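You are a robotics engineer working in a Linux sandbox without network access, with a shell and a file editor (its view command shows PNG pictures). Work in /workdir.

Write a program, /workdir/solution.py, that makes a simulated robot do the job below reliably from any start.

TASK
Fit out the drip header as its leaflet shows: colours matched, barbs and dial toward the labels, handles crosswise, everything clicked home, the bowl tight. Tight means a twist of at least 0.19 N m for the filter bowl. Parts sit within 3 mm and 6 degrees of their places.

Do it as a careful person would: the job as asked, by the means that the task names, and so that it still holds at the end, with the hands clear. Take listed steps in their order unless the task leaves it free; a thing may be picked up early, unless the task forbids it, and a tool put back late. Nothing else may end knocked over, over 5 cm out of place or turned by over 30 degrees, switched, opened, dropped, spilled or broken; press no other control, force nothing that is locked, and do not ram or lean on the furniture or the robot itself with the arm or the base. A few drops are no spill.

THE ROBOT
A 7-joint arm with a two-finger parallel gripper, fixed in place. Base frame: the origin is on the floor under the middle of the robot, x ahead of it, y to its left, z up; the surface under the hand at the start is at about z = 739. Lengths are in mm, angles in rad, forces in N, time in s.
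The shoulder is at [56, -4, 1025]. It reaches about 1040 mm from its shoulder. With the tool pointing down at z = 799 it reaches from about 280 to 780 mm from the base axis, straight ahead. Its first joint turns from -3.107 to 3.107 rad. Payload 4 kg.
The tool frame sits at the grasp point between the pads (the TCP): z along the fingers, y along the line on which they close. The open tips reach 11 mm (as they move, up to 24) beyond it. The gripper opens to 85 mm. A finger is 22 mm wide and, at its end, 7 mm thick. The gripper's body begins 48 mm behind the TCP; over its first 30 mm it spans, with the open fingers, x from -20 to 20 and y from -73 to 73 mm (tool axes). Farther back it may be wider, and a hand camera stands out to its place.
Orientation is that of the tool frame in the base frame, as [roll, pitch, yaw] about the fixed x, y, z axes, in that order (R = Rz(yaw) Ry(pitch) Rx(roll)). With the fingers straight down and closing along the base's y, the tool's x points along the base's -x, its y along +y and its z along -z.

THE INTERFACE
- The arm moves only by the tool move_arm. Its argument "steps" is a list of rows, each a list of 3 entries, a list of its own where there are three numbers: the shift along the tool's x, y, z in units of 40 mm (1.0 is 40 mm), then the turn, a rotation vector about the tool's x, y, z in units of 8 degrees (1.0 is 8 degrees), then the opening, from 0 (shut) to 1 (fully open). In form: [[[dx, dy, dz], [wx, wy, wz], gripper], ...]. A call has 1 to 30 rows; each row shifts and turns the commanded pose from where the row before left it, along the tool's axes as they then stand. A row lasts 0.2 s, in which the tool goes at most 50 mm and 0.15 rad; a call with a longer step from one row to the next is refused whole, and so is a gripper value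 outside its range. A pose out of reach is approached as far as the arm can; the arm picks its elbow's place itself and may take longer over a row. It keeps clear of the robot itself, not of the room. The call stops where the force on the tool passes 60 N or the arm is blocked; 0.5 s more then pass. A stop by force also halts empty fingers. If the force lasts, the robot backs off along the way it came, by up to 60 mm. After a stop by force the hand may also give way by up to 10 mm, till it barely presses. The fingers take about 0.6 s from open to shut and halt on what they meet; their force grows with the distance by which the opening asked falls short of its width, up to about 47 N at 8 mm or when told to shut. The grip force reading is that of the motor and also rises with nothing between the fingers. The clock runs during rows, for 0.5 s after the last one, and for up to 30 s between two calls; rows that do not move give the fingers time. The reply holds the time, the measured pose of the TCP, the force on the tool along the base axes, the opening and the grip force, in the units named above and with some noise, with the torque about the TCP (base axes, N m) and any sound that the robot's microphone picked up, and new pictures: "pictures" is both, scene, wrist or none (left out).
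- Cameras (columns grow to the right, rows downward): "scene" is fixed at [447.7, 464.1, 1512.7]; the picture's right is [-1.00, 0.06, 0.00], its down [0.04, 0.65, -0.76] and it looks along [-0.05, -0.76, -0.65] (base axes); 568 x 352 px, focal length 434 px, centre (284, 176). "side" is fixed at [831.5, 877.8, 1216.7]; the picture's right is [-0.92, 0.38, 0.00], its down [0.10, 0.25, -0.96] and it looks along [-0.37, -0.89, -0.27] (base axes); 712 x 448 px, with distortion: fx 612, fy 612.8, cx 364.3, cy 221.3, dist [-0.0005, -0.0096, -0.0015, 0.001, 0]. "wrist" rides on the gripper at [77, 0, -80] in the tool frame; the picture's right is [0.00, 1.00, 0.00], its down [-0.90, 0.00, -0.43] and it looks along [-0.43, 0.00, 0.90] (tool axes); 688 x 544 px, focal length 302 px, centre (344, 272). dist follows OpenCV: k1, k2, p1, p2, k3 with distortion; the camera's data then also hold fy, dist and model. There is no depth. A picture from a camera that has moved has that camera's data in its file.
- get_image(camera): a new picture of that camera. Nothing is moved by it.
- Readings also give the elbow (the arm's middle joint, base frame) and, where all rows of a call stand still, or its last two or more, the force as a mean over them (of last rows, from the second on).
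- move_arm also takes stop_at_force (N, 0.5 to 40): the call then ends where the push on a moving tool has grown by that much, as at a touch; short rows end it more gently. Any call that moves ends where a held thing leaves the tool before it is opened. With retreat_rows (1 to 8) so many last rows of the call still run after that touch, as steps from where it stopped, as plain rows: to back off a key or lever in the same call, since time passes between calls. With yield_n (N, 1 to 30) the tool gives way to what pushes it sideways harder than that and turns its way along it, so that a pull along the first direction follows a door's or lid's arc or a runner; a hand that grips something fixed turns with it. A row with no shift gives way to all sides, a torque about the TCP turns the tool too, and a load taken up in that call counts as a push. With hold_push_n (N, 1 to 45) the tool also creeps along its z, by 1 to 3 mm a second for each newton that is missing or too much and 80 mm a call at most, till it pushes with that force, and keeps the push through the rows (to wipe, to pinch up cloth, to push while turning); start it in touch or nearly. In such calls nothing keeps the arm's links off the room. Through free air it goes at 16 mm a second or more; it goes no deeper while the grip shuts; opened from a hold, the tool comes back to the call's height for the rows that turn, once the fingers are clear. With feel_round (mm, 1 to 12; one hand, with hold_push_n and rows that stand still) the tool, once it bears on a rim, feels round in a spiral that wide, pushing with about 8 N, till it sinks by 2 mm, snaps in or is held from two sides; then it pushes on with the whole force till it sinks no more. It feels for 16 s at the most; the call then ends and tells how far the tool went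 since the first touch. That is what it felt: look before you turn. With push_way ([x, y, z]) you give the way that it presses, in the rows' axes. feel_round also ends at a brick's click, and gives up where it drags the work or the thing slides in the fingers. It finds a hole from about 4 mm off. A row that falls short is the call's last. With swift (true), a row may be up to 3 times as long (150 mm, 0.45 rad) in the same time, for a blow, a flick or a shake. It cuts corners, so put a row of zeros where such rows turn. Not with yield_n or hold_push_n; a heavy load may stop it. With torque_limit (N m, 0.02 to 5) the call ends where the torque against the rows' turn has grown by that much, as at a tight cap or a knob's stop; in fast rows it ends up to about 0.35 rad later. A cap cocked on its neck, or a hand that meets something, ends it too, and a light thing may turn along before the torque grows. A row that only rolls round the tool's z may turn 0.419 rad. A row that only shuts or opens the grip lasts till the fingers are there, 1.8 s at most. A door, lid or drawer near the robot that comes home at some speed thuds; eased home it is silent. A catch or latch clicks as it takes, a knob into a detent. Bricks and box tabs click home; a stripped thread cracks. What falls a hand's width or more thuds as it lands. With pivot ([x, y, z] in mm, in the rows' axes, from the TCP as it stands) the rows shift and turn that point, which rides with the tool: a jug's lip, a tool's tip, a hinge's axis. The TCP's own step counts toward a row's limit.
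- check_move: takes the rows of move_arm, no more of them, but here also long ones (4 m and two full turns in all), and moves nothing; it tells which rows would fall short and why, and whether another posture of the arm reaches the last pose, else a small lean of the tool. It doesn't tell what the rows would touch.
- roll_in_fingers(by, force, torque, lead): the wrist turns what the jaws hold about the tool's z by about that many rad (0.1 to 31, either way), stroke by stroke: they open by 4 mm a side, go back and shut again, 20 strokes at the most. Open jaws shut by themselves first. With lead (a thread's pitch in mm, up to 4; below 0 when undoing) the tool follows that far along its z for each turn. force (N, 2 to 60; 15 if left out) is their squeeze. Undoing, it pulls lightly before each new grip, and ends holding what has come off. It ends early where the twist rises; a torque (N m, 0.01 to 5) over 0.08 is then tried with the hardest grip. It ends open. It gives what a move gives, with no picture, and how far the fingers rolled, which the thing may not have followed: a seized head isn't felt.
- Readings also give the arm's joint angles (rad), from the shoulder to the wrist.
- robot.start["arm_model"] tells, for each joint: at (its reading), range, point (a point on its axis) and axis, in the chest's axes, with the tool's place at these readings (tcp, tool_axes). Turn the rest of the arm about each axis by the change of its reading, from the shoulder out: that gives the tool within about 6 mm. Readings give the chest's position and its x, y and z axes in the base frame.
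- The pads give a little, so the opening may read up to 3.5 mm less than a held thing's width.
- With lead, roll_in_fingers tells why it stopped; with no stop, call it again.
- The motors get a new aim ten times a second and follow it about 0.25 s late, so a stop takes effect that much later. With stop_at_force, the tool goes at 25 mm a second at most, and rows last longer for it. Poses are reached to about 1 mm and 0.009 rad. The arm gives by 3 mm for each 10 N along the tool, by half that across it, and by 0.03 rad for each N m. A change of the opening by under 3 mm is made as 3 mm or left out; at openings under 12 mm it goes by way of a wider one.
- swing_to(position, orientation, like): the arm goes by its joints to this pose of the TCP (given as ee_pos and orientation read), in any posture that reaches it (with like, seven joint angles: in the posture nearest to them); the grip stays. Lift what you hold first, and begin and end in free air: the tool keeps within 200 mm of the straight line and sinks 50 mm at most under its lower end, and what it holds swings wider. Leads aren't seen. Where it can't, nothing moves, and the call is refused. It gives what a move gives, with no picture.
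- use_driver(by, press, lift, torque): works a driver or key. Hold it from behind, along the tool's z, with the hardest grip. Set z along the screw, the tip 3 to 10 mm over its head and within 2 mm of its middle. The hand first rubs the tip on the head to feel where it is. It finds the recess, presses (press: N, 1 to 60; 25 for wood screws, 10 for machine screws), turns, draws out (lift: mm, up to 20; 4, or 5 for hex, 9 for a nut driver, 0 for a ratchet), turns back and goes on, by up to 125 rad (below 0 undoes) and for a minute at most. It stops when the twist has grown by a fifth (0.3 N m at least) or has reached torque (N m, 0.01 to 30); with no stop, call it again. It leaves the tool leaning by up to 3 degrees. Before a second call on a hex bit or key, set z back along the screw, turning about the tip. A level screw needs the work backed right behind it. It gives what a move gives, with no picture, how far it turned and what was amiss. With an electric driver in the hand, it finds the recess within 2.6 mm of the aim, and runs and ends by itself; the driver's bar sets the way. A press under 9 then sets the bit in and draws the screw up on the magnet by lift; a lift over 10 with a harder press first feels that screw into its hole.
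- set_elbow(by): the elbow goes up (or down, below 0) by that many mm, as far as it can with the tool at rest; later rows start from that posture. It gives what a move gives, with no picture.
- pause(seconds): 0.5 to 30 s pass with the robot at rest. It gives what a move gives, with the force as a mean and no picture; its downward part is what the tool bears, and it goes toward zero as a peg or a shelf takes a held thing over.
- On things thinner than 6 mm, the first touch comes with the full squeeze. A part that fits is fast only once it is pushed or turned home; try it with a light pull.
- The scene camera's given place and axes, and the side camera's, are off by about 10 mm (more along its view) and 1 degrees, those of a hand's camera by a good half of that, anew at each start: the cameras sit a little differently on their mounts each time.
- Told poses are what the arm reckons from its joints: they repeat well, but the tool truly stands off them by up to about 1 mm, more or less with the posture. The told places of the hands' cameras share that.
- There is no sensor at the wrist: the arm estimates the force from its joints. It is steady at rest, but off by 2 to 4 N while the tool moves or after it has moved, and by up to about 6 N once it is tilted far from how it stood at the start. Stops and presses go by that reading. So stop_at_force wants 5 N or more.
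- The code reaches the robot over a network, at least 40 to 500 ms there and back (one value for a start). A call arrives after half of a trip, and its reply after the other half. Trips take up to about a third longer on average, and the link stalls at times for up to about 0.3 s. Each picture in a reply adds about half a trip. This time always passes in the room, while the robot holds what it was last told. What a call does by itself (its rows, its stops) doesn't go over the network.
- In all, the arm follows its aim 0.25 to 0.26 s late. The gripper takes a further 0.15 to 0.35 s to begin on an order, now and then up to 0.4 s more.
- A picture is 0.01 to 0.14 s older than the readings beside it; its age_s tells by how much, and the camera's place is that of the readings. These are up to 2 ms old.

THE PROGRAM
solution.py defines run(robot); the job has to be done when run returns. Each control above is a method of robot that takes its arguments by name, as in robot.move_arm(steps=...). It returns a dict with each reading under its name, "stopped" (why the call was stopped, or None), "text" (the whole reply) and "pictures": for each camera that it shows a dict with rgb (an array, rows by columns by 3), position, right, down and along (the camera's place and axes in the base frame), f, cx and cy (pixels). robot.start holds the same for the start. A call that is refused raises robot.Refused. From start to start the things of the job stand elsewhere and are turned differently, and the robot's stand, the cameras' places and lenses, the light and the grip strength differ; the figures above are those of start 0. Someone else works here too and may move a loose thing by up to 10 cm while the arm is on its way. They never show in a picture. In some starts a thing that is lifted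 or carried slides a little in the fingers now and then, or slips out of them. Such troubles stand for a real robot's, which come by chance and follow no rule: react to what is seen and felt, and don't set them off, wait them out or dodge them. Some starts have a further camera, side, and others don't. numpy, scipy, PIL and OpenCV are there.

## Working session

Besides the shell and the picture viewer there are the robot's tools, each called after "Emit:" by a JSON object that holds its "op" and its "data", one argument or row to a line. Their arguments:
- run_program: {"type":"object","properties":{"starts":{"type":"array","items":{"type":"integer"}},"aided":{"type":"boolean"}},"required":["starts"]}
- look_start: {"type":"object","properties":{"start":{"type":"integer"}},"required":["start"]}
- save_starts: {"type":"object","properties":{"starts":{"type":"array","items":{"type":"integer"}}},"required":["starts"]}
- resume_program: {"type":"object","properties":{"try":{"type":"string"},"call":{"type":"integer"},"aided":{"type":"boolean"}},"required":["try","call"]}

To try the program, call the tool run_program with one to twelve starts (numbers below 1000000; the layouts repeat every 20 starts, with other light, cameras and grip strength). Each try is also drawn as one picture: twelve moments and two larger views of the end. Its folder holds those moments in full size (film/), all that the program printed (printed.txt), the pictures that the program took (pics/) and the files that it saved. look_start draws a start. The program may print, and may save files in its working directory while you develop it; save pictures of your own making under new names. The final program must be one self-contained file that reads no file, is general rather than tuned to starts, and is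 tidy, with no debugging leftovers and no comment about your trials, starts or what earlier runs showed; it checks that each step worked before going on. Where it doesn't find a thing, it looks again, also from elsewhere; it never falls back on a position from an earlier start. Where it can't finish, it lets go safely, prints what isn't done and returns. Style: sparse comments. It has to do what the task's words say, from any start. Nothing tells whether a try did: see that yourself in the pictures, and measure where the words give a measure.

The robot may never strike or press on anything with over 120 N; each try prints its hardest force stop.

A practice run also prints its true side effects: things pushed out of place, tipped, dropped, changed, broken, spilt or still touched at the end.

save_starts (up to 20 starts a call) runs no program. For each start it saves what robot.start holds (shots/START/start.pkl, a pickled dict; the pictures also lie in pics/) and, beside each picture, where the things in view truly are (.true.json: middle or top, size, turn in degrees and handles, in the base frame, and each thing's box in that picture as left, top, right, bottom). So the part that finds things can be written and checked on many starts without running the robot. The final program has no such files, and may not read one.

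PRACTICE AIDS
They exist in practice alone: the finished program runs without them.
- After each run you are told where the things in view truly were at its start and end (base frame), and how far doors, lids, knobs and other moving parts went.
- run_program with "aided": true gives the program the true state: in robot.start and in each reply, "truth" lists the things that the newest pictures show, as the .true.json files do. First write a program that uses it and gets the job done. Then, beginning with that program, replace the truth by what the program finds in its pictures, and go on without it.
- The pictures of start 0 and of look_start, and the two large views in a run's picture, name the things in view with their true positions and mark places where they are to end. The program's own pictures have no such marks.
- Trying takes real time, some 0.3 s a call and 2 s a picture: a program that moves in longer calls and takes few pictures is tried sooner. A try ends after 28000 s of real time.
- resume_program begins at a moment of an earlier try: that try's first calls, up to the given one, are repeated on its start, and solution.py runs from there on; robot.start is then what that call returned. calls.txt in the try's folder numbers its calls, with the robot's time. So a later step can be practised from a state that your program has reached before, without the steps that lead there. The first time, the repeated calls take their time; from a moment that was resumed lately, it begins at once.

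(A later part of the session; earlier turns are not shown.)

```bash
cd /workdir; cat src/35_parts.py src/45_slide.py src/50_grasp.py src/55_pilot.py
```

```text
SIDEWAYS = turn(np.pi / 2, EX)
# The lead in score that a thing's known pose has over any other that a single view suggests.
GLIMPSED, EXPECTED, STUDIED = 0.0, 0.08, 0.3
# A grip line runs through a part between these two points; the pads close on it, along one of its ways or any way.
GripLine = collections.namedtuple('GripLine', 'start end width ways cost', defaults=(None, 0))
# Two patches of a thing that tell one end from the other: the percentile of brightness to compare, and its least log ratio.
Shading = collections.namedtuple('Shading', 'dark light percentile ratio')


def band(radius, low, high):
    """Points on a band round the z axis, and their normals."""
    normals = np.array([level(a) for a in np.arange(0, 2 * np.pi, 0.06)])
    return radius * normals + np.resize(np.linspace(low, high, 4), len(normals))[:, None] * EZ, normals


def underside(xs, ys):
    return np.array(list(itertools.product(xs, ys, [0]))), -EZ


class Thing:
    """A thing's frame has its origin at the foot and z up its axis. It rests at one of its (tilt, spin) in degrees."""
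    rests = [(0, 0)]
    turns = 0  # how many turns about its axis look alike; 0 for a round thing
    least = 0.45  # the score from which it counts as found
    shading = None

    def __init__(self, colour):
        self.colour, self.body = colour, self.build(colour)
        self.middle = middle_of(self.body)
        self.corners = np.vstack([solid.corners for solid in self.body])
        self.radius = np.linalg.norm(self.corners - self.middle, axis=1).max()
        self.balls = balls_round(self.body)
        self.last, self.mirages = None, []  # where its middle was last seen, and where it only seemed to be
        self.put(None, GLIMPSED)

    def put(self, T, lead=None):
        self.pose, self.solids = T, [] if T is None else placed(self.body, T)
        self.lead = self.lead if lead is None else lead
        if T is not None:
            self.last = apply(T, self.middle)

    @contextlib.contextmanager
    def taken_away(self):
        T = self.pose
        self.put(None)
        yield
        self.put(T)

    def on_spot(self, T, spot):
        """This pose, shifted so that the middle is over a spot and the lowest corner on it."""
        return shifted(T, spot - [*apply(T, self.middle)[:2], apply(T, self.corners)[:, 2].min()])

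    def resting(self, rest, yaw, spot):
        return self.on_spot(turn(yaw) @ turn(rest[0] * DEG, EX) @ turn(rest[1] * DEG), spot)

    def settled(self, T):
        """This pose, tipped over to the nearest rest."""
        count, up = self.turns or 180, T[2, :3]
        ups = [(turn(tilt * DEG, EX) @ turn(spin * DEG + 2 * np.pi * k / count))[2, :3]
               for tilt, spin in self.rests for k in range(count)]
        nearest = max(ups, key=lambda other: other @ up)
        return T @ turn(angle_between(nearest, up), unit(np.cross(nearest, up)))

    def flipped(self, T):
        return T @ pose(t=self.corners[:, 2].max() * EZ) @ turn(np.pi, EX)

    def attitudes(self):
        """Poses that are turned every which way."""
        spins = np.arange(8 // self.turns if self.turns else 1) * np.pi / 4
        return [turn(yaw) @ turn(tilt, EX) @ turn(spin) for tilt in np.arange(9) * np.pi / 8 for spin in spins
                for yaw in np.linspace(0, 2 * np.pi, int(15 * np.sin(tilt)) + 1, endpoint=False)]

    def yaws(self, rest):
        count = 24 if rest[0] % 180 else 24 // self.turns if self.turns else 1
        return np.arange(count) * np.pi / 12

    def apart(self, A, B):
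        """How far two poses of it differ, at its ends and, unless it is round, at its sides."""
        ends = np.array([(0, 0, 0), (0, 0, self.corners[:, 2].max()), (self.turns and 20, 0, 0)])
        return min(np.linalg.norm(apply(A @ turn(2 * np.pi * k / max(self.turns, 1)), ends) - apply(B, ends), axis=1).max()
                   for k in range(max(self.turns, 1)))

    def __str__(self):
        return f'{self.colour} {self.name}' if self.colour in COLOURS else self.name


class LongRack(Thing):
    name, turns = 'long rack', 2

    @staticmethod
    def build(colour):
        return [box((-94, 94), (-22, 22), (0, 19), colour)]


class ShortRack(Thing):
    name, turns = 'short rack', 2

    @staticmethod
    def build(colour):
        return [box((-65, 65), (-22, 22), (0, 19), colour)]


class Part(Thing):
    """Fitted, a part is turned as the header's frame is, with its foot at x and the height of its seat.

    On the way down its foot passes the top of what it goes over, and then the rim of the fit.
    """
    stands, clicks = True, True
    pushes = (20, 30, 40)  # the forces that may drive it home
    drag, feel = 0, 11  # the friction of the fit, and the push with which to feel for it
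    slant, press_gap = 15 * DEG, 0
    lays = [(90, 0)]  # how it may be laid down on its side
    flats, end_face = 24, 0  # the sides on which pads may close, and the radius of ends that it can be taken by

    def __init__(self, colour, x):
        super().__init__(colour)
        self.x, self.home, self.fitted = x, False, False
        self.moves, self.misses = 0, []  # how often it has been set down, and the tool's poses that failed to lift it


class Cartridge(Part):
    name, height, over, rim, seat = 'cartridge', 32, 73, 73, 59
    clicks, pushes, drag, end_face = False, (28,), 8, 7
    rests = [(0, 0), (90, 0)]
    grips = [GripLine((0, 0, 2), (0, 0, 30), 14)]

    @staticmethod
    def build(colour):
        return [lathe([(5.5, 0), (7, 2), (7, 30), (5.5, 32)], colour, 16)]


class Tap(Part):
    name, height, over, rim, seat, turns, flats = 'tap', 61, 91, 73, 59, 1, 12
    rests = [(0, 0)] + [(90, spin) for spin in (74, -74, 110, -110, 145, -145, 180)]
    lays = [(90, spin) for spin in (180, 74, -74)]
    grips = [GripLine((0, 0, 1), (0, 0, 33), 34)]

    @staticmethod
    def build(colour):
        return [rod(17.2, 0, 34, colour, 12, np.pi / 12), rod(16, 34, 52, 'black'),
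                box((-3.5, 3.5), (-3.5, 3.5), (52, 61), 'yellow'),
                rod(4.5, 15, 38, 'black', 12).at(pose(t=(0, 0, 43)) @ SIDEWAYS)]


class Handle(Part):
    name, height, over, rim, seat, turns = 'handle', 17, 120, 120, 111, 2
    rests = [(0, 0), (90, 11), (90, -11), (180, 0)]
    shading = Shading(underside((-1.5, 0, 1.5), (-1.5, 0, 1.5)), underside((-13, -9, 9, 13), (-1.5, 1.5)), 50, 0.2)
    grips = [GripLine((0, 0, 0), (0, 0, 17), 16, [EY]), GripLine((0, 0, 0), (0, 0, 17), 40, [EX], 1)]

    @staticmethod
    def build(colour):
        plan = [(i * x, j * y) for x, y in ((20, 4.1), (1, 7.8)) for i in (-1, 1) for j in (-1, 1)]
        return [Solid([(x, y, z) for x, y in plan for z in (0, 17)], colour)]


class Gauge(Part):
    name, height, over, rim, seat, turns = 'gauge', 70, 71, 71, 57.5, 1
    stands, feel = False, 8
    rests = [(90, 0), (90, 180)] + [(tilt, spin) for tilt in (68, 100, 130, 165) for spin in (90, -90)]
    lays = [(90, 0), (68, 90), (68, -90)]
    grips = [GripLine((0, 0, 30), (0, 0, 66), 22, [EY]),
             GripLine((0, -11, 47.5), (0, 11, 47.5), 45, [rot(k * 25 * DEG * EY) @ EX for k in range(-2, 3)], 1)]

    @staticmethod
    def build(colour):
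        face = pose(t=(0, 0, 47.5)) @ SIDEWAYS
        return [rod(22.5, -11, 11, colour, 32).at(face), rod(20, 11, 11.2, 'white').at(face),
                rod(8.7, 15.5, 26, 'yellow', 6), rod(5, 0, 15.5, 'yellow', 12)]


class Spine(Part):
    name, height, over, rim, seat = 'spine', 92, 70, 70, 58
    least, slant = 0.3, 25 * DEG
    rests = [(0, 0), (90, 0)]
    shading = Shading(band(7.5, 23, 28), band(7.5, 13.5, 18), 12, 0.2)
    grips = [GripLine((0, 0, 4), (0, 0, 88), 15)]

    @staticmethod
    def build(colour):
        return [lathe([(7.5, 0), (7.5, 87), (5, 91.9)], 'pale', 16), rod(5, 91.9, 92, colour, 16)]


class Pack(Part):
    name, height, over, rim, seat = 'disc pack', 64, 150, 150, 70
    clicks, pushes, press_gap, end_face = False, (12,), 22, 14
    rests = [(0, 0), (90, 0)]
    grips = [GripLine((0, 0, 1), (0, 0, 63), 36)]

    @staticmethod
    def build(colour):
        return [rod(18, 0, 64, colour)]


class Bowl(Part):
    name, height, over, rim, seat = 'bowl', 107, 150, 70, 59
    clicks, pushes = False, ()
    rests = [(0, 0), (92, 0)]
    shading = Shading(band(28, 10, 24), band(25, 80, 95), 50, 0.0)
    grips = [GripLine((0, 0, 30), (0, 0, 98), 50)]

    @staticmethod
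    def build(colour):
        return [rod(28, 0, 28, colour), lathe([(25, 28), (25, 98), (22, 103.6), (8, 107)], colour)]


def job_parts(colours):
    """All parts in the leaflet's order, for outlets whose labels have these colours."""
    return ([kind(colour, x) for kind in (Cartridge, Tap, Handle) for colour, x in zip(colours, OUTLET_X)]
            + [Gauge('black', GAUGE_X), Spine('white', 0), Pack('orange', 0), Bowl('grey', 0)])


def edge_field(view):
    """For each pixel the direction of its edge, as a complex number of twice its angle that is near 1 on a clear edge."""
    logs = np.log(cv2.GaussianBlur(view.raw.astype(np.float32), (0, 0), 1.0) + 12)
    slopes = (cv2.Sobel(logs, cv2.CV_32F, 1, 0) + 1j * cv2.Sobel(logs, cv2.CV_32F, 0, 1)) / 8
    field = np.mean(slopes ** 2, -1)
    power = np.abs(field)
    return field / (np.maximum(power, cv2.dilate(power, np.ones((5, 5)))) + 0.012 ** 2)


class Imprint:
    """The edges that a part shows in the shut fingers, by which to tell later how it has slid."""

    def __init__(self, view, part, hold, width):
        self.hold, self.pads = hold, (fingertip(width) - 8) * EZ
        solids, field = placed(part.body, view.tool @ hold), edge_field(view)
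        pixels = np.argwhere(view.paint(solids, 2) & ~view.hand & (np.abs(field) > 0.55))[:, ::-1]
        pixels = pixels[::len(pixels) // 300 + 1]
        ends = view.origin + np.column_stack([(pixels - view.centre) / view.f, np.ones(len(pixels))]) @ view.camera[:3, :3].T
        depths = np.min([Solid(s.corners, s.colour, s.planes - [0, 0, 0, 1.2]).crossing(view.origin, ends) for s in solids], 0)
        hit = np.isfinite(depths)
        self.points = apply(inv(view.tool), view.origin + (ends - view.origin)[hit] * (depths[hit, None] + 1.5))
        self.edges = view.read(field, pixels[hit])

    def slide(self, aside, along, pivot):
        return pose(t=self.pads + [aside, 0, along]) @ turn(pivot, EY) @ pose(t=-self.pads)

    def scores(self, view, field, asides, alongs, pivots):
        shifts = np.array([(x, 0, z) for x in asides for z in alongs], np.float32)
        rows = []
        for pivot in pivots:
            pixels = view.project(apply(self.slide(0, 0, pivot), self.points) + shifts[:, None], view.eye).astype(np.float32)
            found = cv2.remap(np.dstack([field.real, field.imag]), pixels, None, cv2.INTER_LINEAR)
            rows.append((found[..., 0] @ self.edges.real + found[..., 1] @ self.edges.imag) / np.sum(np.abs(self.edges) ** 2))
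        return np.reshape(rows, (len(pivots), len(asides), len(alongs))).transpose(1, 2, 0)

    def find(self, view):
        """How well a later view shows the same edges, up to 1, and the part's pose in the tool's frame by them."""
        field = edge_field(view)
        still = self.scores(view, field, [0], [0], [0]).item() if len(self.points) > 20 else 1.0
        if still > 0.6:
            return still, self.hold
        ranges = np.arange(-8, 8.1, 0.5), np.arange(-14, 14.1, 0.5), np.arange(-0.4, 0.41, 0.025)
        scores, (aside, along, pivot) = self.scores(view, field, *ranges), np.meshgrid(*ranges, indexing='ij')
        odds = scores - 0.006 * (1.5 * np.abs(aside) + np.abs(along) + 40 * np.abs(pivot)) - 0.15 * (np.abs(pivot) > 0.16)
        k = np.unravel_index(odds.argmax(), odds.shape)
        return scores[k], self.slide(aside[k], along[k], pivot[k]) @ self.hold if scores[k] > still + 0.08 else self.hold


# The tool's pose in the frame of the part as it is held and as it lies, the width between the pads, and how far it is
# from being a firm hold.
Grasp = collections.namedtuple('Grasp', 'tool approach width cost')
PLAYS = (18, 12, 8, 5)


def backed(T, by):
    return T @ pose(t=(0, 0, -by))


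def holds_on(line, closing, way_in, middle):
    """The tool's poses for holding a grip line from one direction, with their costs."""
    points, R, tip = np.linspace(line.start, line.end, 65), frame(way_in, closing)[:3, :3], fingertip(line.width)
    length = np.linalg.norm(points[-1] - points[0])
    slant = abs((points[-1] - points[0]) @ way_in) / length
    anchors = points[np.linspace(0, 64, min(int(length / 2) + 1, 11) if slant > 0.3 else 3).astype(int)]
    depths = np.array((0,) if slant > 0.99 else (-3, 2, 6, 11))
    spots = (anchors[:, None] - way_in * (tip - depths)[:, None]).reshape(-1, 3)
    local = (points - spots[:, None]) @ R
    touch = (np.abs(local[..., 0]) < 11.2) & (local[..., 2] < tip + 0.1) & (local[..., 2] > tip - 37)
    count = np.maximum(touch.sum(1), 1)
    aside, lever = (local[..., 0] * touch).sum(1) / count, np.linalg.norm(touch @ points / count[:, None] - middle, axis=1)
    contact = count * length / 65
    costs = line.cost + 12 / contact + (aside / 8) ** 2 + (lever / 60) ** 2
    return [(pose(R, spots[k]), costs[k]) for k in np.flatnonzero(contact > 4.5)]


def grasps(part):
    """The ways to take hold of a part as it lies."""
    up, lines, found = part.pose[2, :3], list(part.grips), []
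    upright, across = abs(up[2]) > 0.95, unit(np.cross(EZ, up))
    if upright:
        round_about = [level(2 * np.pi * k / part.flats) for k in range(part.flats // 2)]
    else:
        round_about = [level(heading(across) + k * 15 * DEG) for k in range(-3, 4)]
    if part.end_face and not upright:
        lines.append(GripLine(part.middle - part.end_face * across, part.middle + part.end_face * across, part.height, [EZ], 2))
    for line in lines:
        along = unit(np.subtract(line.end, line.start))
        for closing in [sign * way for way in line.ways or round_about for sign in (-1, 1) if abs(way @ up) < 0.75]:
            rise = np.arcsin(closing @ up)  # level pads square up a flat side that leans a little
            skew = turn(rise if line.ways and abs(rise) < 0.25 else 0, unit(np.cross(up, closing)))
            skew = pose(t=part.middle) @ skew @ pose(t=-part.middle)
            for lean in np.arange(-180, 180, 15 if upright else 7.5) * DEG:
                way_in = np.cross(closing, along) * np.sin(lean) - along * np.cos(lean)
                if way_in @ up < -0.4:
                    found += [Grasp(T, skew @ T, line.width, cost + 4 * rise ** 2)
                              for T, cost in holds_on(line, closing, way_in, part.middle)]
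    return found


def lowest(poses, balls):
    return (poses[..., 2, :3] @ balls[:, :3].T + poses[..., 2, 3:] - balls[:, 3]).min(-1)


def over_table(poses, width):
    return np.minimum(lowest(poses, hand_balls(width)), lowest(poses, hand_balls(width + 12))) - TABLE


def hand_room(T, width, solids, least=1.0):
    """The cost of the hand's nearness to things as it shuts or opens here, and the opening that suits."""
    best = (np.inf, None)
    shut = min(clearance(T, hand_balls(width), solids, 10), 3 * over_table(T, width))
    for play in PLAYS if shut > least else ():
        balls = hand_balls(width + play)
        room = min(shut, clearance(T, balls, solids, 10), clearance(backed(T, 15), balls, solids, 10))
        if room > least:
            best = min(best, (4 / room - 0.4 + 4 / play - 0.2, min(width + play, 85)), key=lambda option: option[0])
        if room >= shut:
            break
    return best


def slips_on(grasp, part):
    """Whether the open fingers get to this grasp without touching the part."""
    return all(clearance(backed(grasp.approach, by), hand_balls(grasp.width + play), part.body, 3) > least
               for by, play, least in ((0, 8, 2), (0, 1, -0.7), (12, 8, 2), (25, 8, 2)))


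class Pilot:
    """Takes the hand from place to place past what the scene holds, and takes its pictures."""

    def __init__(self, robot):
        self.robot, self.arm = robot, Arm(robot)
        self.model = self.arm.model
        self.column = rod(60, TABLE - 50, self.model.shoulder[2] + 60, 'print', 12).at(pose(t=self.model.shoulder * [1, 1, 0]))
        self.eye, self.scene, self.watching = MOUNT, None, False
        self.held, self.hold = None, None  # the part in the fingers, and its pose in the tool's frame

    def picture(self, *without):
        """A new view, from which the scene takes what has changed; these things are left to the caller."""
        if self.held:
            self.held.put(self.arm.tool @ self.hold)
        view = View(self.robot.get_image(camera='wrist')['pictures']['wrist'], self.arm.gap, self.eye, self.scene)
        if self.watching:
            self.scene.update(view, self.held, *without)
        return view

    def obstacles(self, *without):
        return [self.column] + (self.scene.solids(*without) + self.scene.bounds if self.scene else [])

    def load(self):
        """Balls round the hand and what it holds."""
        balls = hand_balls(round(self.arm.gap))
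        if self.held:
            balls = np.vstack([balls, np.column_stack([apply(self.hold, self.held.balls[:, :3]), self.held.balls[:, 3]])])
        return balls

    def legs(self, a, b):
        """Postures from one to another, close enough for the robot to swing straight from each to the next."""
        path = np.array([self.model.forward(q)[:3, 3] for q in np.linspace(a, b, 7)])
        stray = np.linalg.norm(path - np.linspace(path[0], path[-1], 7), axis=1).max()
        if stray < 150 and path[:, 2].min() > path[[0, -1], 2].min() - 35:
            return [b]
        return self.legs(a, (a + b) / 2) + self.legs((a + b) / 2, b)

    def route(self, joints):
        """How far to rise first, and the postures to swing through to end over this one, clear of everything."""
        balls, solids, goal = self.load(), self.obstacles(self.held), self.model.forward(joints)

        def clear(q):
            T = self.model.forward(q)
            return (apply(T, balls[:, :3])[:, 2] - balls[:, 3]).min() > TABLE + 55 and clearance(T, balls, solids) > room

        def passable(a, b):
            key, count = (room, *a, *b), int(np.abs((b - a) * [9, 9, 8, 7, 4, 5, 2]).sum() * 3) + 3
            if key not in tried:
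                tried[key] = all(clear(a + (b - a) * (k * 0.618 % 1)) for k in range(1, count))
            return tried[key]

        detours, tried = [(0, [])], {}
        for tuck, swerve in itertools.product((0.3, 0.55, 0.8), (0, 0.35, -0.35, 0.7, -0.7)):
            via = (self.arm.joints + joints) / 2 + [swerve, -tuck, 0, 0.3 * tuck, 0, 0.7 * tuck, 0]
            detours.append((500 * (tuck + abs(swerve)), [via.clip(*(self.model.range + [0.1, -0.1]).T)]))
        for room in (14, 4):
            starts, ends = ({lift: q for lift in (0, 30, 60, 100, 150, 210, 290)
                             if (q := self.model.track(low, shifted(T, lift * EZ))) is not None and clear(q)}
                            for low, T in ((self.arm.joints, self.arm.tool), (joints, goal)))
            for up, down, (_, via) in sorted(itertools.product(starts, ends, detours), key=lambda way: way[0] + way[1] + way[2][0]):
                way = [starts[up], *via, ends[down]]
                if all(map(clear, via)) and all(passable(a, b) for a, b in zip(way, way[1:])):
                    return up, [q for a, b in zip(way, way[1:]) for q in self.legs(a, b)]
        raise Trouble('there is no free way there')

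    def glide(self, joints):
        """Goes to a posture by the joints: in rows where they end in that posture, else with swings."""
        start = q = self.arm.joints
        path = np.array([self.model.forward(q)[:3, 3] for q in np.linspace(start, joints, 7)])
        change = np.abs(joints - start)
        count = int(max(np.linalg.norm(np.diff(path, axis=0), axis=1).max() / 6, np.linalg.norm(change) / 0.13)) + 1
        poses = [self.model.forward(q) for q in np.linspace(start, joints, count + 1)[1:]]
        if all((q := self.model.track(q, T)) is not None for T in poses) and np.abs(q - joints).max() < 0.2:
            return self.arm.follow(poses)
        try:
            return self.arm.swing(joints)
        except Trouble:
            if change.max() < 0.5:
                raise
            return self.glide((start + joints) / 2) and self.glide(joints)

    def travel(self, joints):
        goal, (up, way) = self.model.forward(joints), self.route(joints)
        if not ((not up or self.arm.rise(up, 35)) and all(self.glide(q) for q in way)
                and (np.linalg.norm(goal[:3, 3] - self.arm.tool[:3, 3]) < 5 or self.arm.line(goal, 30))):
            raise Trouble(f'the arm stopped on its way: {self.arm.stopped}')

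    def go_look(self, spot, target, roll=None):
        """Aims the camera at the target from as near this spot as is easy, with the last joint near the roll if given."""
        inward = unit((self.model.shoulder + 520 * unit((spot - self.model.shoulder) * [1, 1, 0]) - spot) * [1, 1, 0])
        poses, costs = [], []
        for pull, lift, yaw in itertools.product(range(0, 320, 40), (0, 60, 140), np.arange(12) * np.pi / 6):
            origin = spot + pull * inward + lift * EZ
            poses.append(frame(target - origin, level(yaw), origin) @ turn(-13 * DEG, EX) @ inv(self.eye))
            costs.append(pull / 60 + lift / 50)
        q, strain = self.model.postures(np.array(poses))
        cost = strain + np.array(costs)[:, None] + 0.15 * np.abs(q - self.arm.joints).max(-1)
        if roll is not None:
            cost += (q[..., 6] - roll) ** 2
        solids, balls = self.obstacles(self.held), self.load()
        for k in np.argsort(cost.min(1))[:np.isfinite(cost.min(1)).sum()]:
            joints = self.model.track(q[k, cost[k].argmin()], poses[k])
            if joints is not None and clearance(poses[k], balls, solids) > 20:
                return self.travel(joints)
        raise Trouble('there is no place to look from')

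    def look(self, spot, target, roll=None):
        self.go_look(spot, target, roll)
        return self.picture()
```

```bash
cd /workdir; cat src/40_scene.py src/60_survey.py
```

```text
CROSS = cv2.getStructuringElement(cv2.MORPH_CROSS, (3, 3))
SHEET = box((-212, 212), (0, 2), (0, 302), 'grey').at(turn(-29 * DEG, EX))
LEAFLET = Solid(np.vstack([SHEET.corners, [(x, 200, 0) for x in (-212, 212)]]), 'print')


def find_leaflet(views, header):
    """The pose of the leaflet's lower edge, where the table's colour ends, or None."""
    xs, ys, cell = np.arange(-500, 800, 4.0), np.arange(100, 500, 4.0), 4.0
    ground = apply(header, np.stack(np.broadcast_arrays(xs, ys[:, None], 0.0), -1))
    paper, count = np.zeros(ground.shape[:2]), np.full(ground.shape[:2], 0.3)
    for view in views:
        pixels = view.project(ground)
        seen = view.inside(pixels) & ~view.read(view.hand | view.paint(placed(HEADER, header), 3), pixels)
        paper += seen * np.abs(np.log(view.read(view.image, pixels) + 0.02) @ [-1, 0, 1]).clip(0, 0.2)
        count += seen
    dx, dy = np.meshgrid(np.arange(-62, 63) * cell, np.arange(-36, 37) * cell)
    best = (0.03, None)
    for yaw in np.arange(-30, 31, 1.5) * DEG:
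        along, back = np.abs(dx * np.cos(yaw) + dy * np.sin(yaw)), dy * np.cos(yaw) - dx * np.sin(yaw)
        margin = (along < 212) & (back > 0) & (back < 16)
        around = (along < 236) & (np.abs(back) < 16) & ~margin
        score = cv2.filter2D(paper / count, -1, margin / margin.sum() - around / around.sum(), borderType=cv2.BORDER_REPLICATE)
        row, column = np.unravel_index(score.argmax(), score.shape)
        if score.max() > best[0]:
            best = (score.max(), header @ pose(rot(yaw * EZ), (xs[column], ys[row], 0)))
    if best[1] is None:
        return None
    sights = [(view, view.fingers) for view in views]
    return refine(sights, [SHEET], best[1], spread(15, 15, 0.5, 0.01, 0.01, 0.03), (14, 8, 4))[0]


def best_of(options):
    return max(options, key=lambda option: option[0], default=(0.0, None))


def meeting(rays):
    """The point nearest to some rays, each given by two points, and how far they pass it."""
    starts = np.array([a for a, _ in rays])
    across = np.array([np.eye(3) - np.outer(unit(b - a), unit(b - a)) for a, b in rays])
    point = np.linalg.solve(across.sum(0) + 1e-9 * np.eye(3), np.einsum('kij,kj->i', across, starts))
    return point, np.linalg.norm(np.einsum('kij,kj->ki', across, point - starts), axis=1).mean()


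class Window:
    """A small, evenly scaled part of a view, for holding stencils of a thing against it."""

    def __init__(self, view, thing, centre, reach, known, T=None):
        cell = max(1.2, thing.radius / 28)
        self.view, self.thing, self.size = view, thing, 2 * int(reach / cell) + 1
        self.scale = max((centre - view.origin) @ view.camera[:3, 2], 60) / view.f / cell
        self.corner = view.project(centre) - self.size // 2 / self.scale
        in_front = known if T is None else [s for s in known if s.may_hide(apply(T, thing.corners), view.origin)]
        self.open = ~self.paint(in_front) & (self.cut(~view.hand) > 0.5)
        self.evidence = {}  # 1 where a colour shows and nothing known accounts for it, -1 where it is plainly missing
        self.shows = np.zeros(self.open.shape, np.float32)
        for colour in {solid.colour for solid in thing.body}:
            same, kin = (self.paint([s for s in known if s.colour in group]) for group in ((colour, 'print'), KIN[colour]))
            shows, missing = self.cut(view.mask(colour) & ~view.hand) * ~same, self.cut(~view.mask(colour, loose=True))
            self.evidence[colour] = shows * (~kin | self.open) - missing * self.open
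            self.shows = np.maximum(self.shows, shows * ~kin)

    def cut(self, image):
        warp = np.column_stack([np.eye(2), -self.corner]) * self.scale
        return cv2.warpAffine(image.view(np.uint8) * np.uint8(255), warp, (self.size, self.size)) / np.float32(255)

    def paint(self, solids):
        canvas = np.zeros((self.size, self.size), np.uint8)
        for solid in solids:
            fill(canvas, (self.view.cast(solid) - self.corner) * self.scale, 1)
        return cv2.dilate(canvas, np.ones((3, 3))) > 0

    def stencils(self, T):
        """For each of the thing's colours, the weight of every cell; and of those round its outline."""
        canvas, colours = np.zeros((self.size, self.size), np.uint8), list(self.evidence)
        eye = apply(inv(T), self.view.origin)
        for solid in sorted(self.thing.body, key=lambda solid: -np.linalg.norm(solid.middle - eye)):
            cells = (self.view.project(apply(T, solid.corners)) - self.corner) * self.scale
            fill(canvas, cells, 1 + colours.index(solid.colour))
        areas = {colour: cv2.erode((canvas == k + 1).astype(np.float32), CROSS) for k, colour in enumerate(colours)}
        total = sum(area.sum() ** 0.5 for area in areas.values()) + 1
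        inner = {colour: area / (area.sum() ** 0.5 * total + 1) for colour, area in areas.items()}
        ring = (cv2.dilate(canvas, np.ones((7, 7))) > 0) & (cv2.dilate(canvas, np.ones((3, 3))) == 0)
        return inner, (ring / (ring.sum() + 1) * 1.5).astype(np.float32)

    def score(self, T):
        """How well the thing at this pose fills its stencil, at most 1, and the share of it that is in sight."""
        inner, ring = self.stencils(T)
        total, judged, seen = (sum((weights * image(self.evidence[colour])).sum() for colour, weights in inner.items())
                               for image in (np.positive, np.abs, lambda evidence: self.open | (evidence > 0)))
        spill = (ring * self.shows).sum()
        return total / (0.9 * judged + 0.1 * seen + 1e-6) - spill / (seen + 0.05), seen

    def slide(self, T):
        """The best score as the thing slides over its support from this pose, and the pose that gives it."""
        inner, ring = self.stencils(T)
        x, y, w, h = cv2.boundingRect((ring > 0).astype(np.uint8))
        if not w:
            return -1.0, T

        def match(image, weights):
            return cv2.matchTemplate(image, weights[y:y + h, x:x + w], cv2.TM_CCORR)

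        scores = sum(match(self.evidence[colour], weights) for colour, weights in inner.items())
        _, best, _, place = cv2.minMaxLoc(scores - match(self.shows, ring))
        middle = apply(T, self.thing.middle)
        pixel = self.view.project(middle) + (np.array(place) - [x, y]) / self.scale
        return best, shifted(T, self.view.on_level(pixel, middle[2]) - middle)

    def best_yaws(self, rest, spot):
        """The best (score, pose) in one rest, and for a round thing that lies, the best the other way round."""
        def at(yaw):
            return *self.slide(self.thing.resting(rest, yaw, spot)), yaw

        options = [at(yaw) for yaw in self.thing.yaws(rest)]
        best = best_of(options)
        for option in [best] + ([at(best[2] + np.pi)] if rest[0] % 180 and not self.thing.turns else []):
            for step in (5 * DEG, 2 * DEG) if len(options) > 1 and option[0] > -0.1 else ():
                option = best_of([option, at(option[2] - step), at(option[2] + step)])
            yield option[:2]


class Scene:
    """What is known of the things on the table."""
    ORDER = (LongRack, ShortRack, Pack, Tap, Bowl, Gauge, Spine, Handle, Cartridge)

    def __init__(self, header, colours):
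        self.header, self.parts, self.white = header, job_parts(colours), None
        self.racks = [LongRack('wood'), ShortRack('wood')]
        self.things = sorted(self.racks + self.parts, key=lambda thing: self.ORDER.index(type(thing)))
        self.fixed = placed(HEADER, header)
        self.labels = [box((x - a, x + a), (y - b, y + b), (BOARD_TOP, BOARD_TOP + 0.1), colour).at(header)
                       for (x, y, a, b), colour in zip(LABELS, [*colours, 'white'])]
        self.leaflet = box((-200, 560), (140, 500), (0, 275), 'print').at(header)
        self.bounds = [box((800, 900), (-900, 600), (-100, 900), 'print').at(header),
                       box((-900, 900), (520, 600), (-100, 900), 'print').at(header)]

    def solids(self, *without):
        return self.fixed + [self.leaflet] + [s for thing in self.things if thing not in without for s in thing.solids]

    def near(self, spot, reach, *without):
        """The loose parts within reach of a spot."""
        return [part for part in self.parts if part.pose is not None and part not in without
                and not self.in_seat(part, part.pose) and np.linalg.norm(part.last - spot) < reach]

    def seat(self, part):
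        """The pose that a part is to end in; a handle is turned as its tap is."""
        T = self.header @ pose(t=(part.x, 0, part.seat))
        taps = [tap for tap in self.parts if isinstance(tap, Tap) and tap.x == part.x and tap.fitted]
        return frame(EZ, taps[0].pose[:3, 1], T[:3, 3]) if isinstance(part, Handle) and taps else T

    def in_seat(self, part, T):
        off = T[:3, 3] - apply(self.header, (part.x, 0, part.seat))
        return T[2, 2] > 0.98 and np.hypot(*off[:2]) < 6 and -10 < off[2] < part.rim - part.seat + 2

    def true_to_seat(self, part):
        """Whether the part is in its seat and turned as it should be."""
        twist = heading(part.pose[:3, 0]) - heading(self.seat(part)[:3, 0])
        return self.in_seat(part, part.pose) and (not part.turns or abs(wrap(twist, 2 * np.pi / part.turns)) < 4 * DEG)

    def lift(self, part, goal):
        """How far over this goal a part is brought in."""
        return max(part.over - part.seat + 25, 50) if self.in_seat(part, goal) else 50

    def on_table(self, spots, margin=0):
        flat = apply(inv(self.header), spots)[..., :2]
        return ((flat > np.array([-490, -325]) + margin) & (flat < np.array([785, 480]) - margin)).all(-1)

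    def support(self, spot):
        """The spot on the board, rack or table under this one."""
        for solid in [self.fixed[0]] + [solid for rack in self.racks for solid in rack.solids]:
            if solid.distance(np.array([*spot[:2], TABLE + 8])) < -3:
                return np.array([*spot[:2], solid.corners[:, 2].max()])
        return np.array([*spot[:2], TABLE])

    def landing(self, part, T):
        """Where a part that falls from this pose may be looked for first."""
        seat = self.seat(part)[:3, 3]
        if T[2, 2] > 0.9 and np.hypot(*(T[:2, 3] - seat[:2])) < 8:
            return frame(EZ, T[:3, 1], seat)
        return part.on_spot(part.settled(T), self.support(apply(T, part.middle)))

    def possible(self, thing, T):
        """Whether there is room for the thing at this pose; an upright part may stand in a hole."""
        if apply(T, thing.corners)[:, 2].min() < TABLE - 6:
            return False
        in_hole = abs(T[2, 2]) > 0.9 and isinstance(thing, Part)
        solids = [self.leaflet] + [s for part in self.parts if part is not thing and not part.fitted for s in part.solids]
        return clearance(T, thing.balls, solids if in_hole else self.solids(thing), 0) > -7

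    def sights(self, thing, T, views):
        """The nearest views that have this pose in them, each with all else that it shows."""
        middle, others = apply(T, thing.middle), self.solids(thing) + self.labels
        near = sorted((view for view in views if view.inside(view.project(middle), 8)
                       and not view.read(view.hand, view.project(middle))),
                      key=lambda view: np.linalg.norm(middle - view.origin))
        return [(view, others + view.fingers) for view in near[:4]]

    @staticmethod
    def judge(thing, T, sights):
        """How well the views bear out this pose, up to 1, and how many whole views of it they amount to."""
        middle, scores, shares, weights = apply(T, thing.middle), [], [], []
        for view, others in sights:
            region, seen = Window(view, thing, middle, 1.4 * thing.radius + 8, others, T).score(T)
            ray = view.origin - middle
            edges = agreement(view, placed(thing.body, T), others)[0]
            scores.append(0.6 * region + 0.4 * edges + 0.1 * right_way_round(view, thing, T, others))
            shares.append(seen)
            weights.append(max(ray[2], 20) / np.linalg.norm(ray) ** 3)
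        weights = np.array(shares) * weights / max(weights, default=1)
        return weights @ scores / (weights.sum() + 0.05), sum(shares)

    def patches(self, thing, view):
        """Patches of the thing's colour that nothing known accounts for: (pixels, their spots just over the table)."""
        known = [s for s in self.solids(thing) + self.labels if alike(s.colour, thing.colour) or s.colour == 'print']
        fresh = view.mask(thing.colour) & ~view.hand & ~view.paint(known, 2)
        for pixels in view.blobs(cv2.morphologyEx(fresh.astype(np.uint8), cv2.MORPH_OPEN, np.ones((3, 3))), 20):
            flat = view.on_level(pixels, TABLE + 15)
            pixel = np.linalg.norm(flat.mean(0) - view.origin) / view.f
            if self.on_table(flat.mean(0)) and pixel < 2.2 and len(pixels) * pixel ** 2 > 0.4 * thing.least * thing.radius ** 1.8:
                yield pixels, flat

    def guesses(self, thing, view):
        """Rough poses of the thing in a view, with their scores."""
        known = self.solids(thing) + self.labels
        for pixels, flat in self.patches(thing, view):
            centre = flat.mean(0)
            extent = min(np.linalg.norm(flat - centre, axis=1).max(), 70)
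            window = Window(view, thing, centre, 1.3 * thing.radius + 0.7 * extent + 12, known)
            for rest in thing.rests:
                height = apply(thing.resting(rest, 0, TABLE * EZ), thing.middle)[2]
                yield from window.best_yaws(rest, self.support(view.on_level(pixels.mean(0), height)))

    def tumbled(self, thing, views):
        """Rough poses that are turned any way, with their scores, where the thing's patches in two views meet."""
        known, spots = self.solids(thing) + self.labels, []
        rays = [[(view.origin, view.on_level(pixels.mean(0), TABLE)) for pixels, _ in self.patches(thing, view)] for view in views]
        meetings = [meeting(pair) for a, b in itertools.combinations(rays, 2) for pair in itertools.product(a, b)]
        for spot, miss in sorted(meetings, key=lambda option: option[1] + np.linalg.norm(option[0] - thing.last) / 15):
            if miss < thing.radius / 4 and 0 < spot[2] - TABLE < 170 and all(np.linalg.norm(spot - other) > thing.radius for other in spots):
                spots.append(spot)
        for spot in spots[:2]:
            windows = [Window(view, thing, spot, 1.6 * thing.radius + 10, known)
                       for view, _ in self.sights(thing, pose(t=spot - thing.middle), views)]
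            for T in thing.attitudes() if len(windows) > 1 else ():
                slid = [window.slide(shifted(T, spot - apply(T, thing.middle))) for window in windows]
                middle, miss = meeting([(window.view.origin, apply(S, thing.middle)) for window, (_, S) in zip(windows, slid)])
                yield np.mean([score for score, _ in slid]) - miss / 30, shifted(T, middle - apply(T, thing.middle))

    def polish(self, thing, T, views, slack=4.0):
        """The best (score, pose) of the thing near this pose."""
        sights, upright = self.sights(thing, T, views), abs(T[2, 2]) > 0.999
        if isinstance(thing, Part) and self.in_seat(thing, T):
            doubt = spread(0.8, 0.8, 3, 0.004, 0.004, 0.12)
        else:
            doubt = spread(slack, slack, 0.2, 0.003, 0.003, 0.15) if upright else spread(slack, slack, slack / 3, *[slack / 30] * 3)
        T = refine(sights, thing.body, T, doubt)[0]
        score, seen = self.judge(thing, T, sights)
        return score - 0.3 * (not self.possible(thing, T)) if seen > 0.25 else 0.0, T

    def shortlist(self, thing, guesses, tried=()):
        """The best few of these (score, pose) that differ from each other and from those tried."""
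        guesses, chosen = sorted(guesses, key=lambda guess: -guess[0]), []
        for score, T in guesses:
            if (score > max(0.1, guesses[0][0] - 0.35) and len(chosen) < 8
                    and all(thing.apart(T, other) > 6 for other in [*tried, *chosen])
                    and all(np.linalg.norm(apply(T, thing.middle) - spot) > 30 for spot in thing.mirages)):
                chosen.append(T)
        return chosen

    def search(self, thing, views, known=()):
        """The best (score, pose) of a thing in these views; poses known before have the thing's lead."""
        rack = self.racks[1].pose
        if isinstance(thing, Spine) and rack is not None:
            in_rack = best_of(self.polish(thing, pose(t=apply(rack, (x, 0, 6))), views, 0.7) for x in (-40, 40))
            if in_rack[0] > thing.least:
                return in_rack
        guesses = self.shortlist(thing, [guess for view in views for guess in self.guesses(thing, view)], known)
        old = best_of(self.polish(thing, T, views, 2.5 if thing.lead == STUDIED else 4.0) for T in known)
        new = best_of(self.polish(thing, T, views) for T in guesses)
        return old if known and (not guesses or old[0] + thing.lead > new[0]) else new

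    def study(self, part, views, rough):
        """The best (score, pose) of a part in views from several sides, however it lies; the rough one is to be beaten."""
        seated = self.in_seat(part, rough[1])
        found = [rough, self.measure(part, views) if seated else self.polish(part, rough[1], views, 8.0)]
        if best_of(found)[0] < 0.85:
            guesses = self.shortlist(part, self.tumbled(part, views))
            options = [self.polish(part, self.polish(part, T @ turn(0.05, EX), views, 8.0)[1], views) for T in guesses]
            found += [(score - 0.04, T) for score, T in options]
        best = best_of(found)
        either_way = [best, self.polish(part, part.flipped(best[1]), views)] if part.shading else [best]
        return max(either_way, key=lambda way: way[0] + 0.05 * sum(
            right_way_round(view, part, way[1], others) for view, others in self.sights(part, way[1], views)))

    def review(self, part, view):
        """Finds a part and its neighbours anew in a near view."""
        for other in self.near(part.last, 100, part):
            score, T = self.polish(other, other.pose, [view], 2.0)
            other.put(T if score > other.least + 0.1 else other.pose)
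        seated = self.in_seat(part, part.pose)
        score, T = self.measure(part, [view]) if seated else self.search(part, [view], [part.pose])
        if score < part.least - 0.1:
            part.lead = GLIMPSED
        else:
            part.put(T, GLIMPSED if part.apart(T, part.pose) > 15 else None)

    def measure(self, part, views):
        """The best (score, pose) of a part in its seat, down which it may not have gone all the way."""
        found = [self.polish(part, shifted(part.pose, up * EZ), views) for up in (0, 6, -6)]
        return best_of((score + 0.04 * (k == 0), T) for k, (score, T) in enumerate(found))

    def update(self, view, *without):
        """Follows loose things near the camera that have been moved, and takes up those that were lost."""
        for thing in self.things:
            if thing in without or (thing.pose is not None and thing not in self.near(view.origin, 380)):
                continue
            score, seen = (0, 1) if thing.pose is None else self.judge(thing, thing.pose, self.sights(thing, thing.pose, [view]))
            if score > thing.least - 0.25 or seen < 0.6:
                continue
            better, T = self.search(thing, [view])
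            if better > thing.least + 0.1 and (thing.pose is None or np.linalg.norm(apply(T, thing.middle) - thing.last) < 160):
                thing.put(T, GLIMPSED)
            elif score < -0.1:
                thing.lead = GLIMPSED


CLOSE_LOOKS = [((40, -90, 260), (120, -30, 15), 1.4), ((160, -140, 260), (160, -40, 15), 0.0),
               ((290, -90, 260), (210, -30, 15), -1.4)]
WIDE_LOOKS = [(530, -160), (530, 150), (170, 130), (-190, 150), (-190, -160), (170, -190)]


def first_sight(pilot):
    """A rough pose of the header and its labels' colours, from the start's pictures or else by looking round."""
    pictures = pilot.robot.start['pictures']
    for name in sorted(pictures, key=lambda name: name != 'wrist'):
        if spotted := spot_header(View(pictures[name], pilot.arm.gap, MOUNT)):
            return spotted
    foot = pilot.model.shoulder * [1, 1, 0]
    for far, bearing in itertools.product((500, 620), (0, 0.45, -0.45, 0.9)):
        view = pilot.look(foot + 400 * level(bearing) + (TABLE + 420) * EZ, foot + far * level(bearing) + TABLE * EZ, 0.0)
        if spotted := spot_header(view):
            return spotted
    raise Trouble('the header is not to be seen')


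def wide_looks(pilot, lean=(0, 0, 0)):
    header = pilot.scene.header
    return [pilot.look(apply(header, np.add((x, y, 390), lean)), apply(header, (x, y, 0)), 0.0) for x, y in WIDE_LOOKS]


def survey(pilot):
    """Finds the header, the camera's true place, the leaflet and the things on the table."""
    header, colours = first_sight(pilot)
    pilot.scene, views = Scene(header, colours), []
    for attempt in range(3):
        lean = np.array([20, -30, 25]) * attempt
        views += [pilot.look(apply(header, spot + lean), apply(header, target), roll) for spot, target, roll in CLOSE_LOOKS]
        views += wide_looks(pilot, lean)
        fitted = calibrate(views, colours)
        if fitted and fitted[2] > 0.65:
            break
    else:
        raise Trouble('the camera could not be lined up with the header')
    header, pilot.eye, _ = fitted
    pilot.scene = scene = Scene(header, colours)
    scene.white = np.median([view.white for view in views], 0)
    for view in views:
        view.set_eye(pilot.eye)
        view.balance(scene)
    if (leaflet := find_leaflet(views, header)) is not None:
        scene.leaflet = LEAFLET.at(leaflet)
    for thing in scene.things:
        score, T = scene.search(thing, views)
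        thing.put(T if score > thing.least else None, EXPECTED)
    pilot.watching = True


def vantage(scene, thing, shoulder, tried):
    """A place for the camera from which much of the thing shows, on another side of it than those tried."""
    points = apply(thing.pose, thing.balls[:, :3])
    solids = [solid for solid in scene.solids(thing) if solid.distance(thing.last) < 150]

    def cost(spot):
        hidden = np.min([solid.crossing(spot, points) for solid in solids], 0, initial=np.inf) < 0.95
        known = sum(np.exp(-(angle_between(spot - thing.last, other - thing.last) / 0.7) ** 2) for other in tried)
        return 2 * np.mean(hidden) + 3 * known + max(abs(np.hypot(*(spot - shoulder)[:2]) - 470) - 130, 0) / 100

    return min((thing.last + 140 * level(k * np.pi / 6) + 180 * EZ for k in range(12)), key=cost)


def study(pilot, thing):
    """Looks at a thing from several sides to learn how it lies; it is lost if the views don't bear it out."""
    scene, first, views, tried = pilot.scene, thing.pose, [], []
    for _ in range(5):
        tried.append(vantage(scene, thing, pilot.model.shoulder, tried))
        with contextlib.suppress(Trouble):
            pilot.go_look(tried[-1], thing.last)
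            views.append(pilot.picture(thing))
        score, T = scene.search(thing, views, [first] if thing.pose is first else [first, thing.pose])
        thing.put(T if score > 0.15 else first)
        if sum(np.linalg.norm(view.origin - thing.last) < 340 for view, _ in scene.sights(thing, thing.pose, views)) > 2:
            break
    if isinstance(thing, Part):
        score, T = scene.study(thing, views, (score, T))
    if score < thing.least:
        thing.mirages.append(thing.last)
    thing.put(T if score > thing.least else None, STUDIED)


def find(pilot, thing):
    """Makes sure of where a thing is: where it seemed to be, or else anywhere on the table."""
    header, looks = pilot.scene.header, []
    start = pilot.arm.tool[:3, 3] if thing.last is None else thing.last
    for lean, roll, least in (((0, 0, 0), 0.0, 0.25), ((60, 90, -80), 1.2, 0.1), ((-60, -70, -80), -1.2, -0.1)):
        wide = [(apply(header, np.add((x, y, 390), lean)), apply(header, (x, y, 0)), roll, least) for x, y in WIDE_LOOKS]
        looks += sorted(wide, key=lambda look: np.linalg.norm(look[1] - start))
    while thing.pose is None or thing.lead == GLIMPSED:
        if thing.pose is not None:
            study(pilot, thing)
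            continue
        if not looks:
            thing.mirages = []
            raise Trouble(f'the {thing} is nowhere to be seen')
        *look, least = looks.pop(0)
        with contextlib.suppress(Trouble):
            pilot.go_look(*look)
            score, T = pilot.scene.search(thing, [pilot.picture(thing)])
            thing.put(T if score > least else None, GLIMPSED)
```

```bash
cd /workdir; cat src/65_plan.py
```

```text
HOVER = 75.0
STROKE = 36.0
Place = collections.namedtuple('Place', 'cost goal opening')
# A final plan ends in the part's seat; the others only bring it into a better position.
Plan = collections.namedtuple('Plan', 'cost part grasp place final')


def tilt_of(poses):
    return np.arccos(np.clip(-poses[..., 2, 2], -1, 1))


def ways_out(T, lift):
    """A pose of the tool, the one straight above it, and the one behind it."""
    return T, pose(t=lift * EZ) @ T, backed(T, HOVER)


def strain_at(model, poses, lift):
    return np.max([model.postures(T)[1] for T in ways_out(poses, lift)], 0).min(1)


def glancing(picks):
    """The cost of the camera's looking flatly at what the fingers reach for."""
    return 4 * (1 + picks[..., 2, :3] @ unit(HOVER * EZ - MOUNT[:3, 3])) ** 2


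class Goals:
    """Poses of one tilt for a part, each with a cost; the hand should lean less than the slant there."""

    def __init__(self, pilot, part, options, slant=60 * DEG, final=False):
        self.pilot, self.part, self.slant, self.final = pilot, part, slant, final
        self.poses, self.costs = np.array([T for T, _ in options]), np.array([cost for _, cost in options])
        self.solids, self.rooms = pilot.obstacles(part), {}
        self.lift = pilot.scene.lift(part, self.poses[0])

    def lean_cost(self, grasp):
        T = self.poses[0] @ grasp.tool
        fits = tilt_of(T) < self.slant + 30 * DEG and over_table(T, grasp.width) > 1.2
        return (tilt_of(T) / self.slant) ** 2 if fits else np.inf

    def open_to(self, T, width, lift):
        """Whether the arm can get to this pose and away from it."""
        ways = ways_out(T, lift)
        return (all(clearance(way, hand_balls(width + 12), self.solids) > 6 for way in ways[1:])
                and self.pilot.model.easiest(*ways) is not None)

    def place(self, grasp, budget=np.inf):
        """The cheapest place within the budget that this grasp can put the part in, or None."""
        tools, best = self.poses @ grasp.tool, None
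        costs = self.lean_cost(grasp) + self.costs + strain_at(self.pilot.model, tools, self.lift)
        for k in np.argsort(costs)[:24]:
            if costs[k] + 0.1 >= budget:
                break
            key = (grasp.width, *tools[k, :3, :3].round(2).flat, *tools[k, :3, 3].round())
            tight, opening = self.rooms[key] = self.rooms.get(key) or hand_room(tools[k], grasp.width, self.solids)
            if costs[k] + tight < budget and self.open_to(tools[k], grasp.width, self.lift):
                budget = costs[k] + tight
                best = Place(budget, self.poses[k], opening)
        return best

    def plan(self, budget=30.0):
        """The cheapest plan within the budget that takes the part from where it is to one of the goals, or None."""
        part, model, best = self.part, self.pilot.model, None
        options = [(grasp, lean) for grasp in grasps(part) if (lean := self.lean_cost(grasp)) + grasp.cost < budget]
        if not options:
            return None
        picks = part.pose @ np.array([grasp.approach for grasp, _ in options])
        costs = [grasp.cost for grasp, _ in options] + 0.5 * (tilt_of(picks) / (50 * DEG)) ** 4 + glancing(picks)
        costs += strain_at(model, picks, HOVER)
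        for miss in part.misses:
            costs += 5 * (np.abs((picks - miss)[:, :3] / [0.3, 0.3, 0.3, 25]).max((1, 2)) < 1)
        bounds = costs + [lean for _, lean in options] + self.costs.min()
        for k in np.argsort(bounds):
            grasp = options[k][0]
            if bounds[k] + 0.15 >= budget or len(self.rooms) > 2500:
                break
            tight = hand_room(picks[k], grasp.width, self.solids)[0]
            if bounds[k] + tight + 0.15 < budget and slips_on(grasp, part):
                place = self.place(grasp, budget - costs[k] - tight)
                if place and self.open_to(picks[k], grasp.width, HOVER):
                    budget = costs[k] + tight + place.cost
                    best = Plan(budget, part, grasp, place, self.final)
        return best


def free_spots(pilot, part, near):
    """A few spots on the table with room round them and in easy reach, with their costs."""
    scene = pilot.scene
    spots = apply(scene.header, [(x, y, 0) for x in range(-440, 760, 30) for y in range(-270, 420, 30)])
    spots = spots[scene.on_table(spots, 70)] * [1, 1, 0] + TABLE * EZ
    low, high = (np.min([solid.distance(spots + height * EZ) for solid in pilot.obstacles(part)], 0) for height in (10, 190))
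    costs = (np.linalg.norm(spots - near, axis=1) + np.linalg.norm(spots - scene.seat(part)[:3, 3], axis=1)) / 500
    costs += np.maximum(75 - low, 0) / 20 + np.maximum(130 - high, 0) / 30 + np.where(low > part.radius + 8, 0, 100)
    costs += strain_at(pilot.model, np.array([frame(-EZ, np.cross(EZ, spot), spot + 40 * EZ) for spot in spots]), HOVER)
    chosen = []
    for k in np.argsort(costs):
        if all(np.linalg.norm(spots[k] - spot) > 80 for spot, _ in chosen):
            chosen.append((spots[k], costs[k] - costs.min()))
        if len(chosen) == 5:
            break
    return chosen


def table_goals(pilot, part, T, spots):
    """Goals on the table in which the part is tilted as at this pose, and from which it is easy to turn upright."""
    options = [(part.on_spot(turn(k * np.pi / 6) @ T, spot), cost) for spot, cost in spots for k in range(12)]
    if T[2, 2] < 0.7:
        solids, balls, k = pilot.obstacles(part), hand_balls(60), 2 if T[2, 2] > -0.7 else 1
        picks = np.array([frame(-P[:3, k] - EZ, np.cross(EZ, P[:3, k]), apply(P, part.middle)) for P, _ in options])
        later = strain_at(pilot.model, picks, HOVER) + [4 / max(clearance(pick, balls, solids), 0.4) for pick in picks]
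        options = [(P, cost + min(extra, 10)) for (P, cost), extra in zip(options, later)]
    return Goals(pilot, part, options)


def plan_for(pilot, part):
    """The best next move for a part: into its seat, upright, or to where there is more room."""
    seat, spots = pilot.scene.seat(part), free_spots(pilot, part, part.last)
    count, up, weary, ways = part.turns or 24, part.pose[2, 2], 8 * min(part.moves, 3), []
    if up > 0.95 or not isinstance(part, Tap):
        ways.append((0.0, Goals(pilot, part, [(seat @ turn(2 * np.pi * k / count), 0) for k in range(count)], part.slant, True)))
    if up < 0.95 and part.stands:
        ways.append((2.5, table_goals(pilot, part, np.eye(4), spots)))
    elif up < 0.95:
        ways.append((2.5, Goals(pilot, part, [(seat @ turn(k * np.pi / 12), abs(k) / 30) for k in range(-12, 12)], 32 * DEG)))
    if up < 0.95:
        ways += [(3.0 if up < -0.3 else 6.0 + weary, table_goals(pilot, part, part.resting(rest, 0, EZ), spots)) for rest in part.lays]
    ways.append(((3.0 if up > 0.95 else 6.0) + weary, table_goals(pilot, part, part.settled(part.pose), spots)))
    best, budget = None, 45.0
    for extra, goals in ways:
        if extra < budget and (plan := goals.plan(budget - extra)):
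            best, budget = plan._replace(cost=plan.cost + extra), plan.cost + extra
    return best


def plan_room_for(pilot, part, budget):
    """A move of a loose neighbour after which the part has a plan within the budget, or None."""
    for other in sorted(pilot.scene.near(part.last, 130, part), key=lambda other: np.linalg.norm(other.last - part.last)):
        with other.taken_away():
            freed = plan_for(pilot, part)
        if freed and freed.cost < budget:
            spots = free_spots(pilot, other, other.last)
            spots = [(spot, cost) for spot, cost in spots if np.linalg.norm(spot - part.last) > 130] or spots
            if plan := table_goals(pilot, other, other.settled(other.pose), spots).plan():
                return plan
    return None


def plan_sweep(pilot, part):
    """Where the shut fingertips start, and the way they go, to push a cramped part into the open; or None."""
    solids, balls, floor = pilot.obstacles(part), hand_balls(0), apply(part.pose, part.corners)[:, 2].min()
    walls = [solid for solid in solids if solid.corners[:, 2].max() > floor + 4]

    def room(by):
        return clearance(shifted(part.pose, by), part.balls, walls, 40)

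    def free(T, among):
        return clearance(T, balls, among, 5) > 1.5

    ways = [(room(STROKE * way) - room(0), way) for way in map(level, np.arange(24) * np.pi / 12)
            if min(room(far * way) for far in (5, 12, 22, STROKE)) > min(room(0), 0) - 1
            and pilot.scene.on_table(part.last + 2 * STROKE * way, 30)]
    leans = [-EZ] + [np.sin(tilt) * level(k * np.pi / 4) - np.cos(tilt) * EZ for tilt in (0.3, 0.6, 0.9) for k in range(8)]
    tools = np.array([backed(frame(lean, level(k * np.pi / 6), part.last), fingertip(0)) for lean in leans for k in range(12)])
    tools[:, 2, 3] += floor + 2.5 - lowest(tools, balls)
    costs = strain_at(pilot.model, tools, HOVER) + (tilt_of(tools) / 0.6) ** 2
    options = [(cost + abs(aside) * 3 - gain / 5, T, way, aside) for cost, T in zip(costs, tools) if cost < 8
               for gain, way in ways for aside in (0, 0.35, -0.35) if gain > 3]
    for _, T, way, aside in sorted(options, key=lambda option: option[0]):
        T = shifted(T, aside * part.radius * np.cross(EZ, way))
        if not free(T, solids) or free(T, part.solids):
            continue
        while not free(shifted(T, way), part.solids):
            T = shifted(T, -2 * way)
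        if (all(free(shifted(T, far * way), solids) for far in (0, 20, STROKE))
                and all(free(backed(T, by), solids + part.solids) for by in (8, 20, 40, HOVER))
                and pilot.model.easiest(*ways_out(T, HOVER), shifted(T, STROKE * way)) is not None):
            return T, STROKE * way
    return None
```

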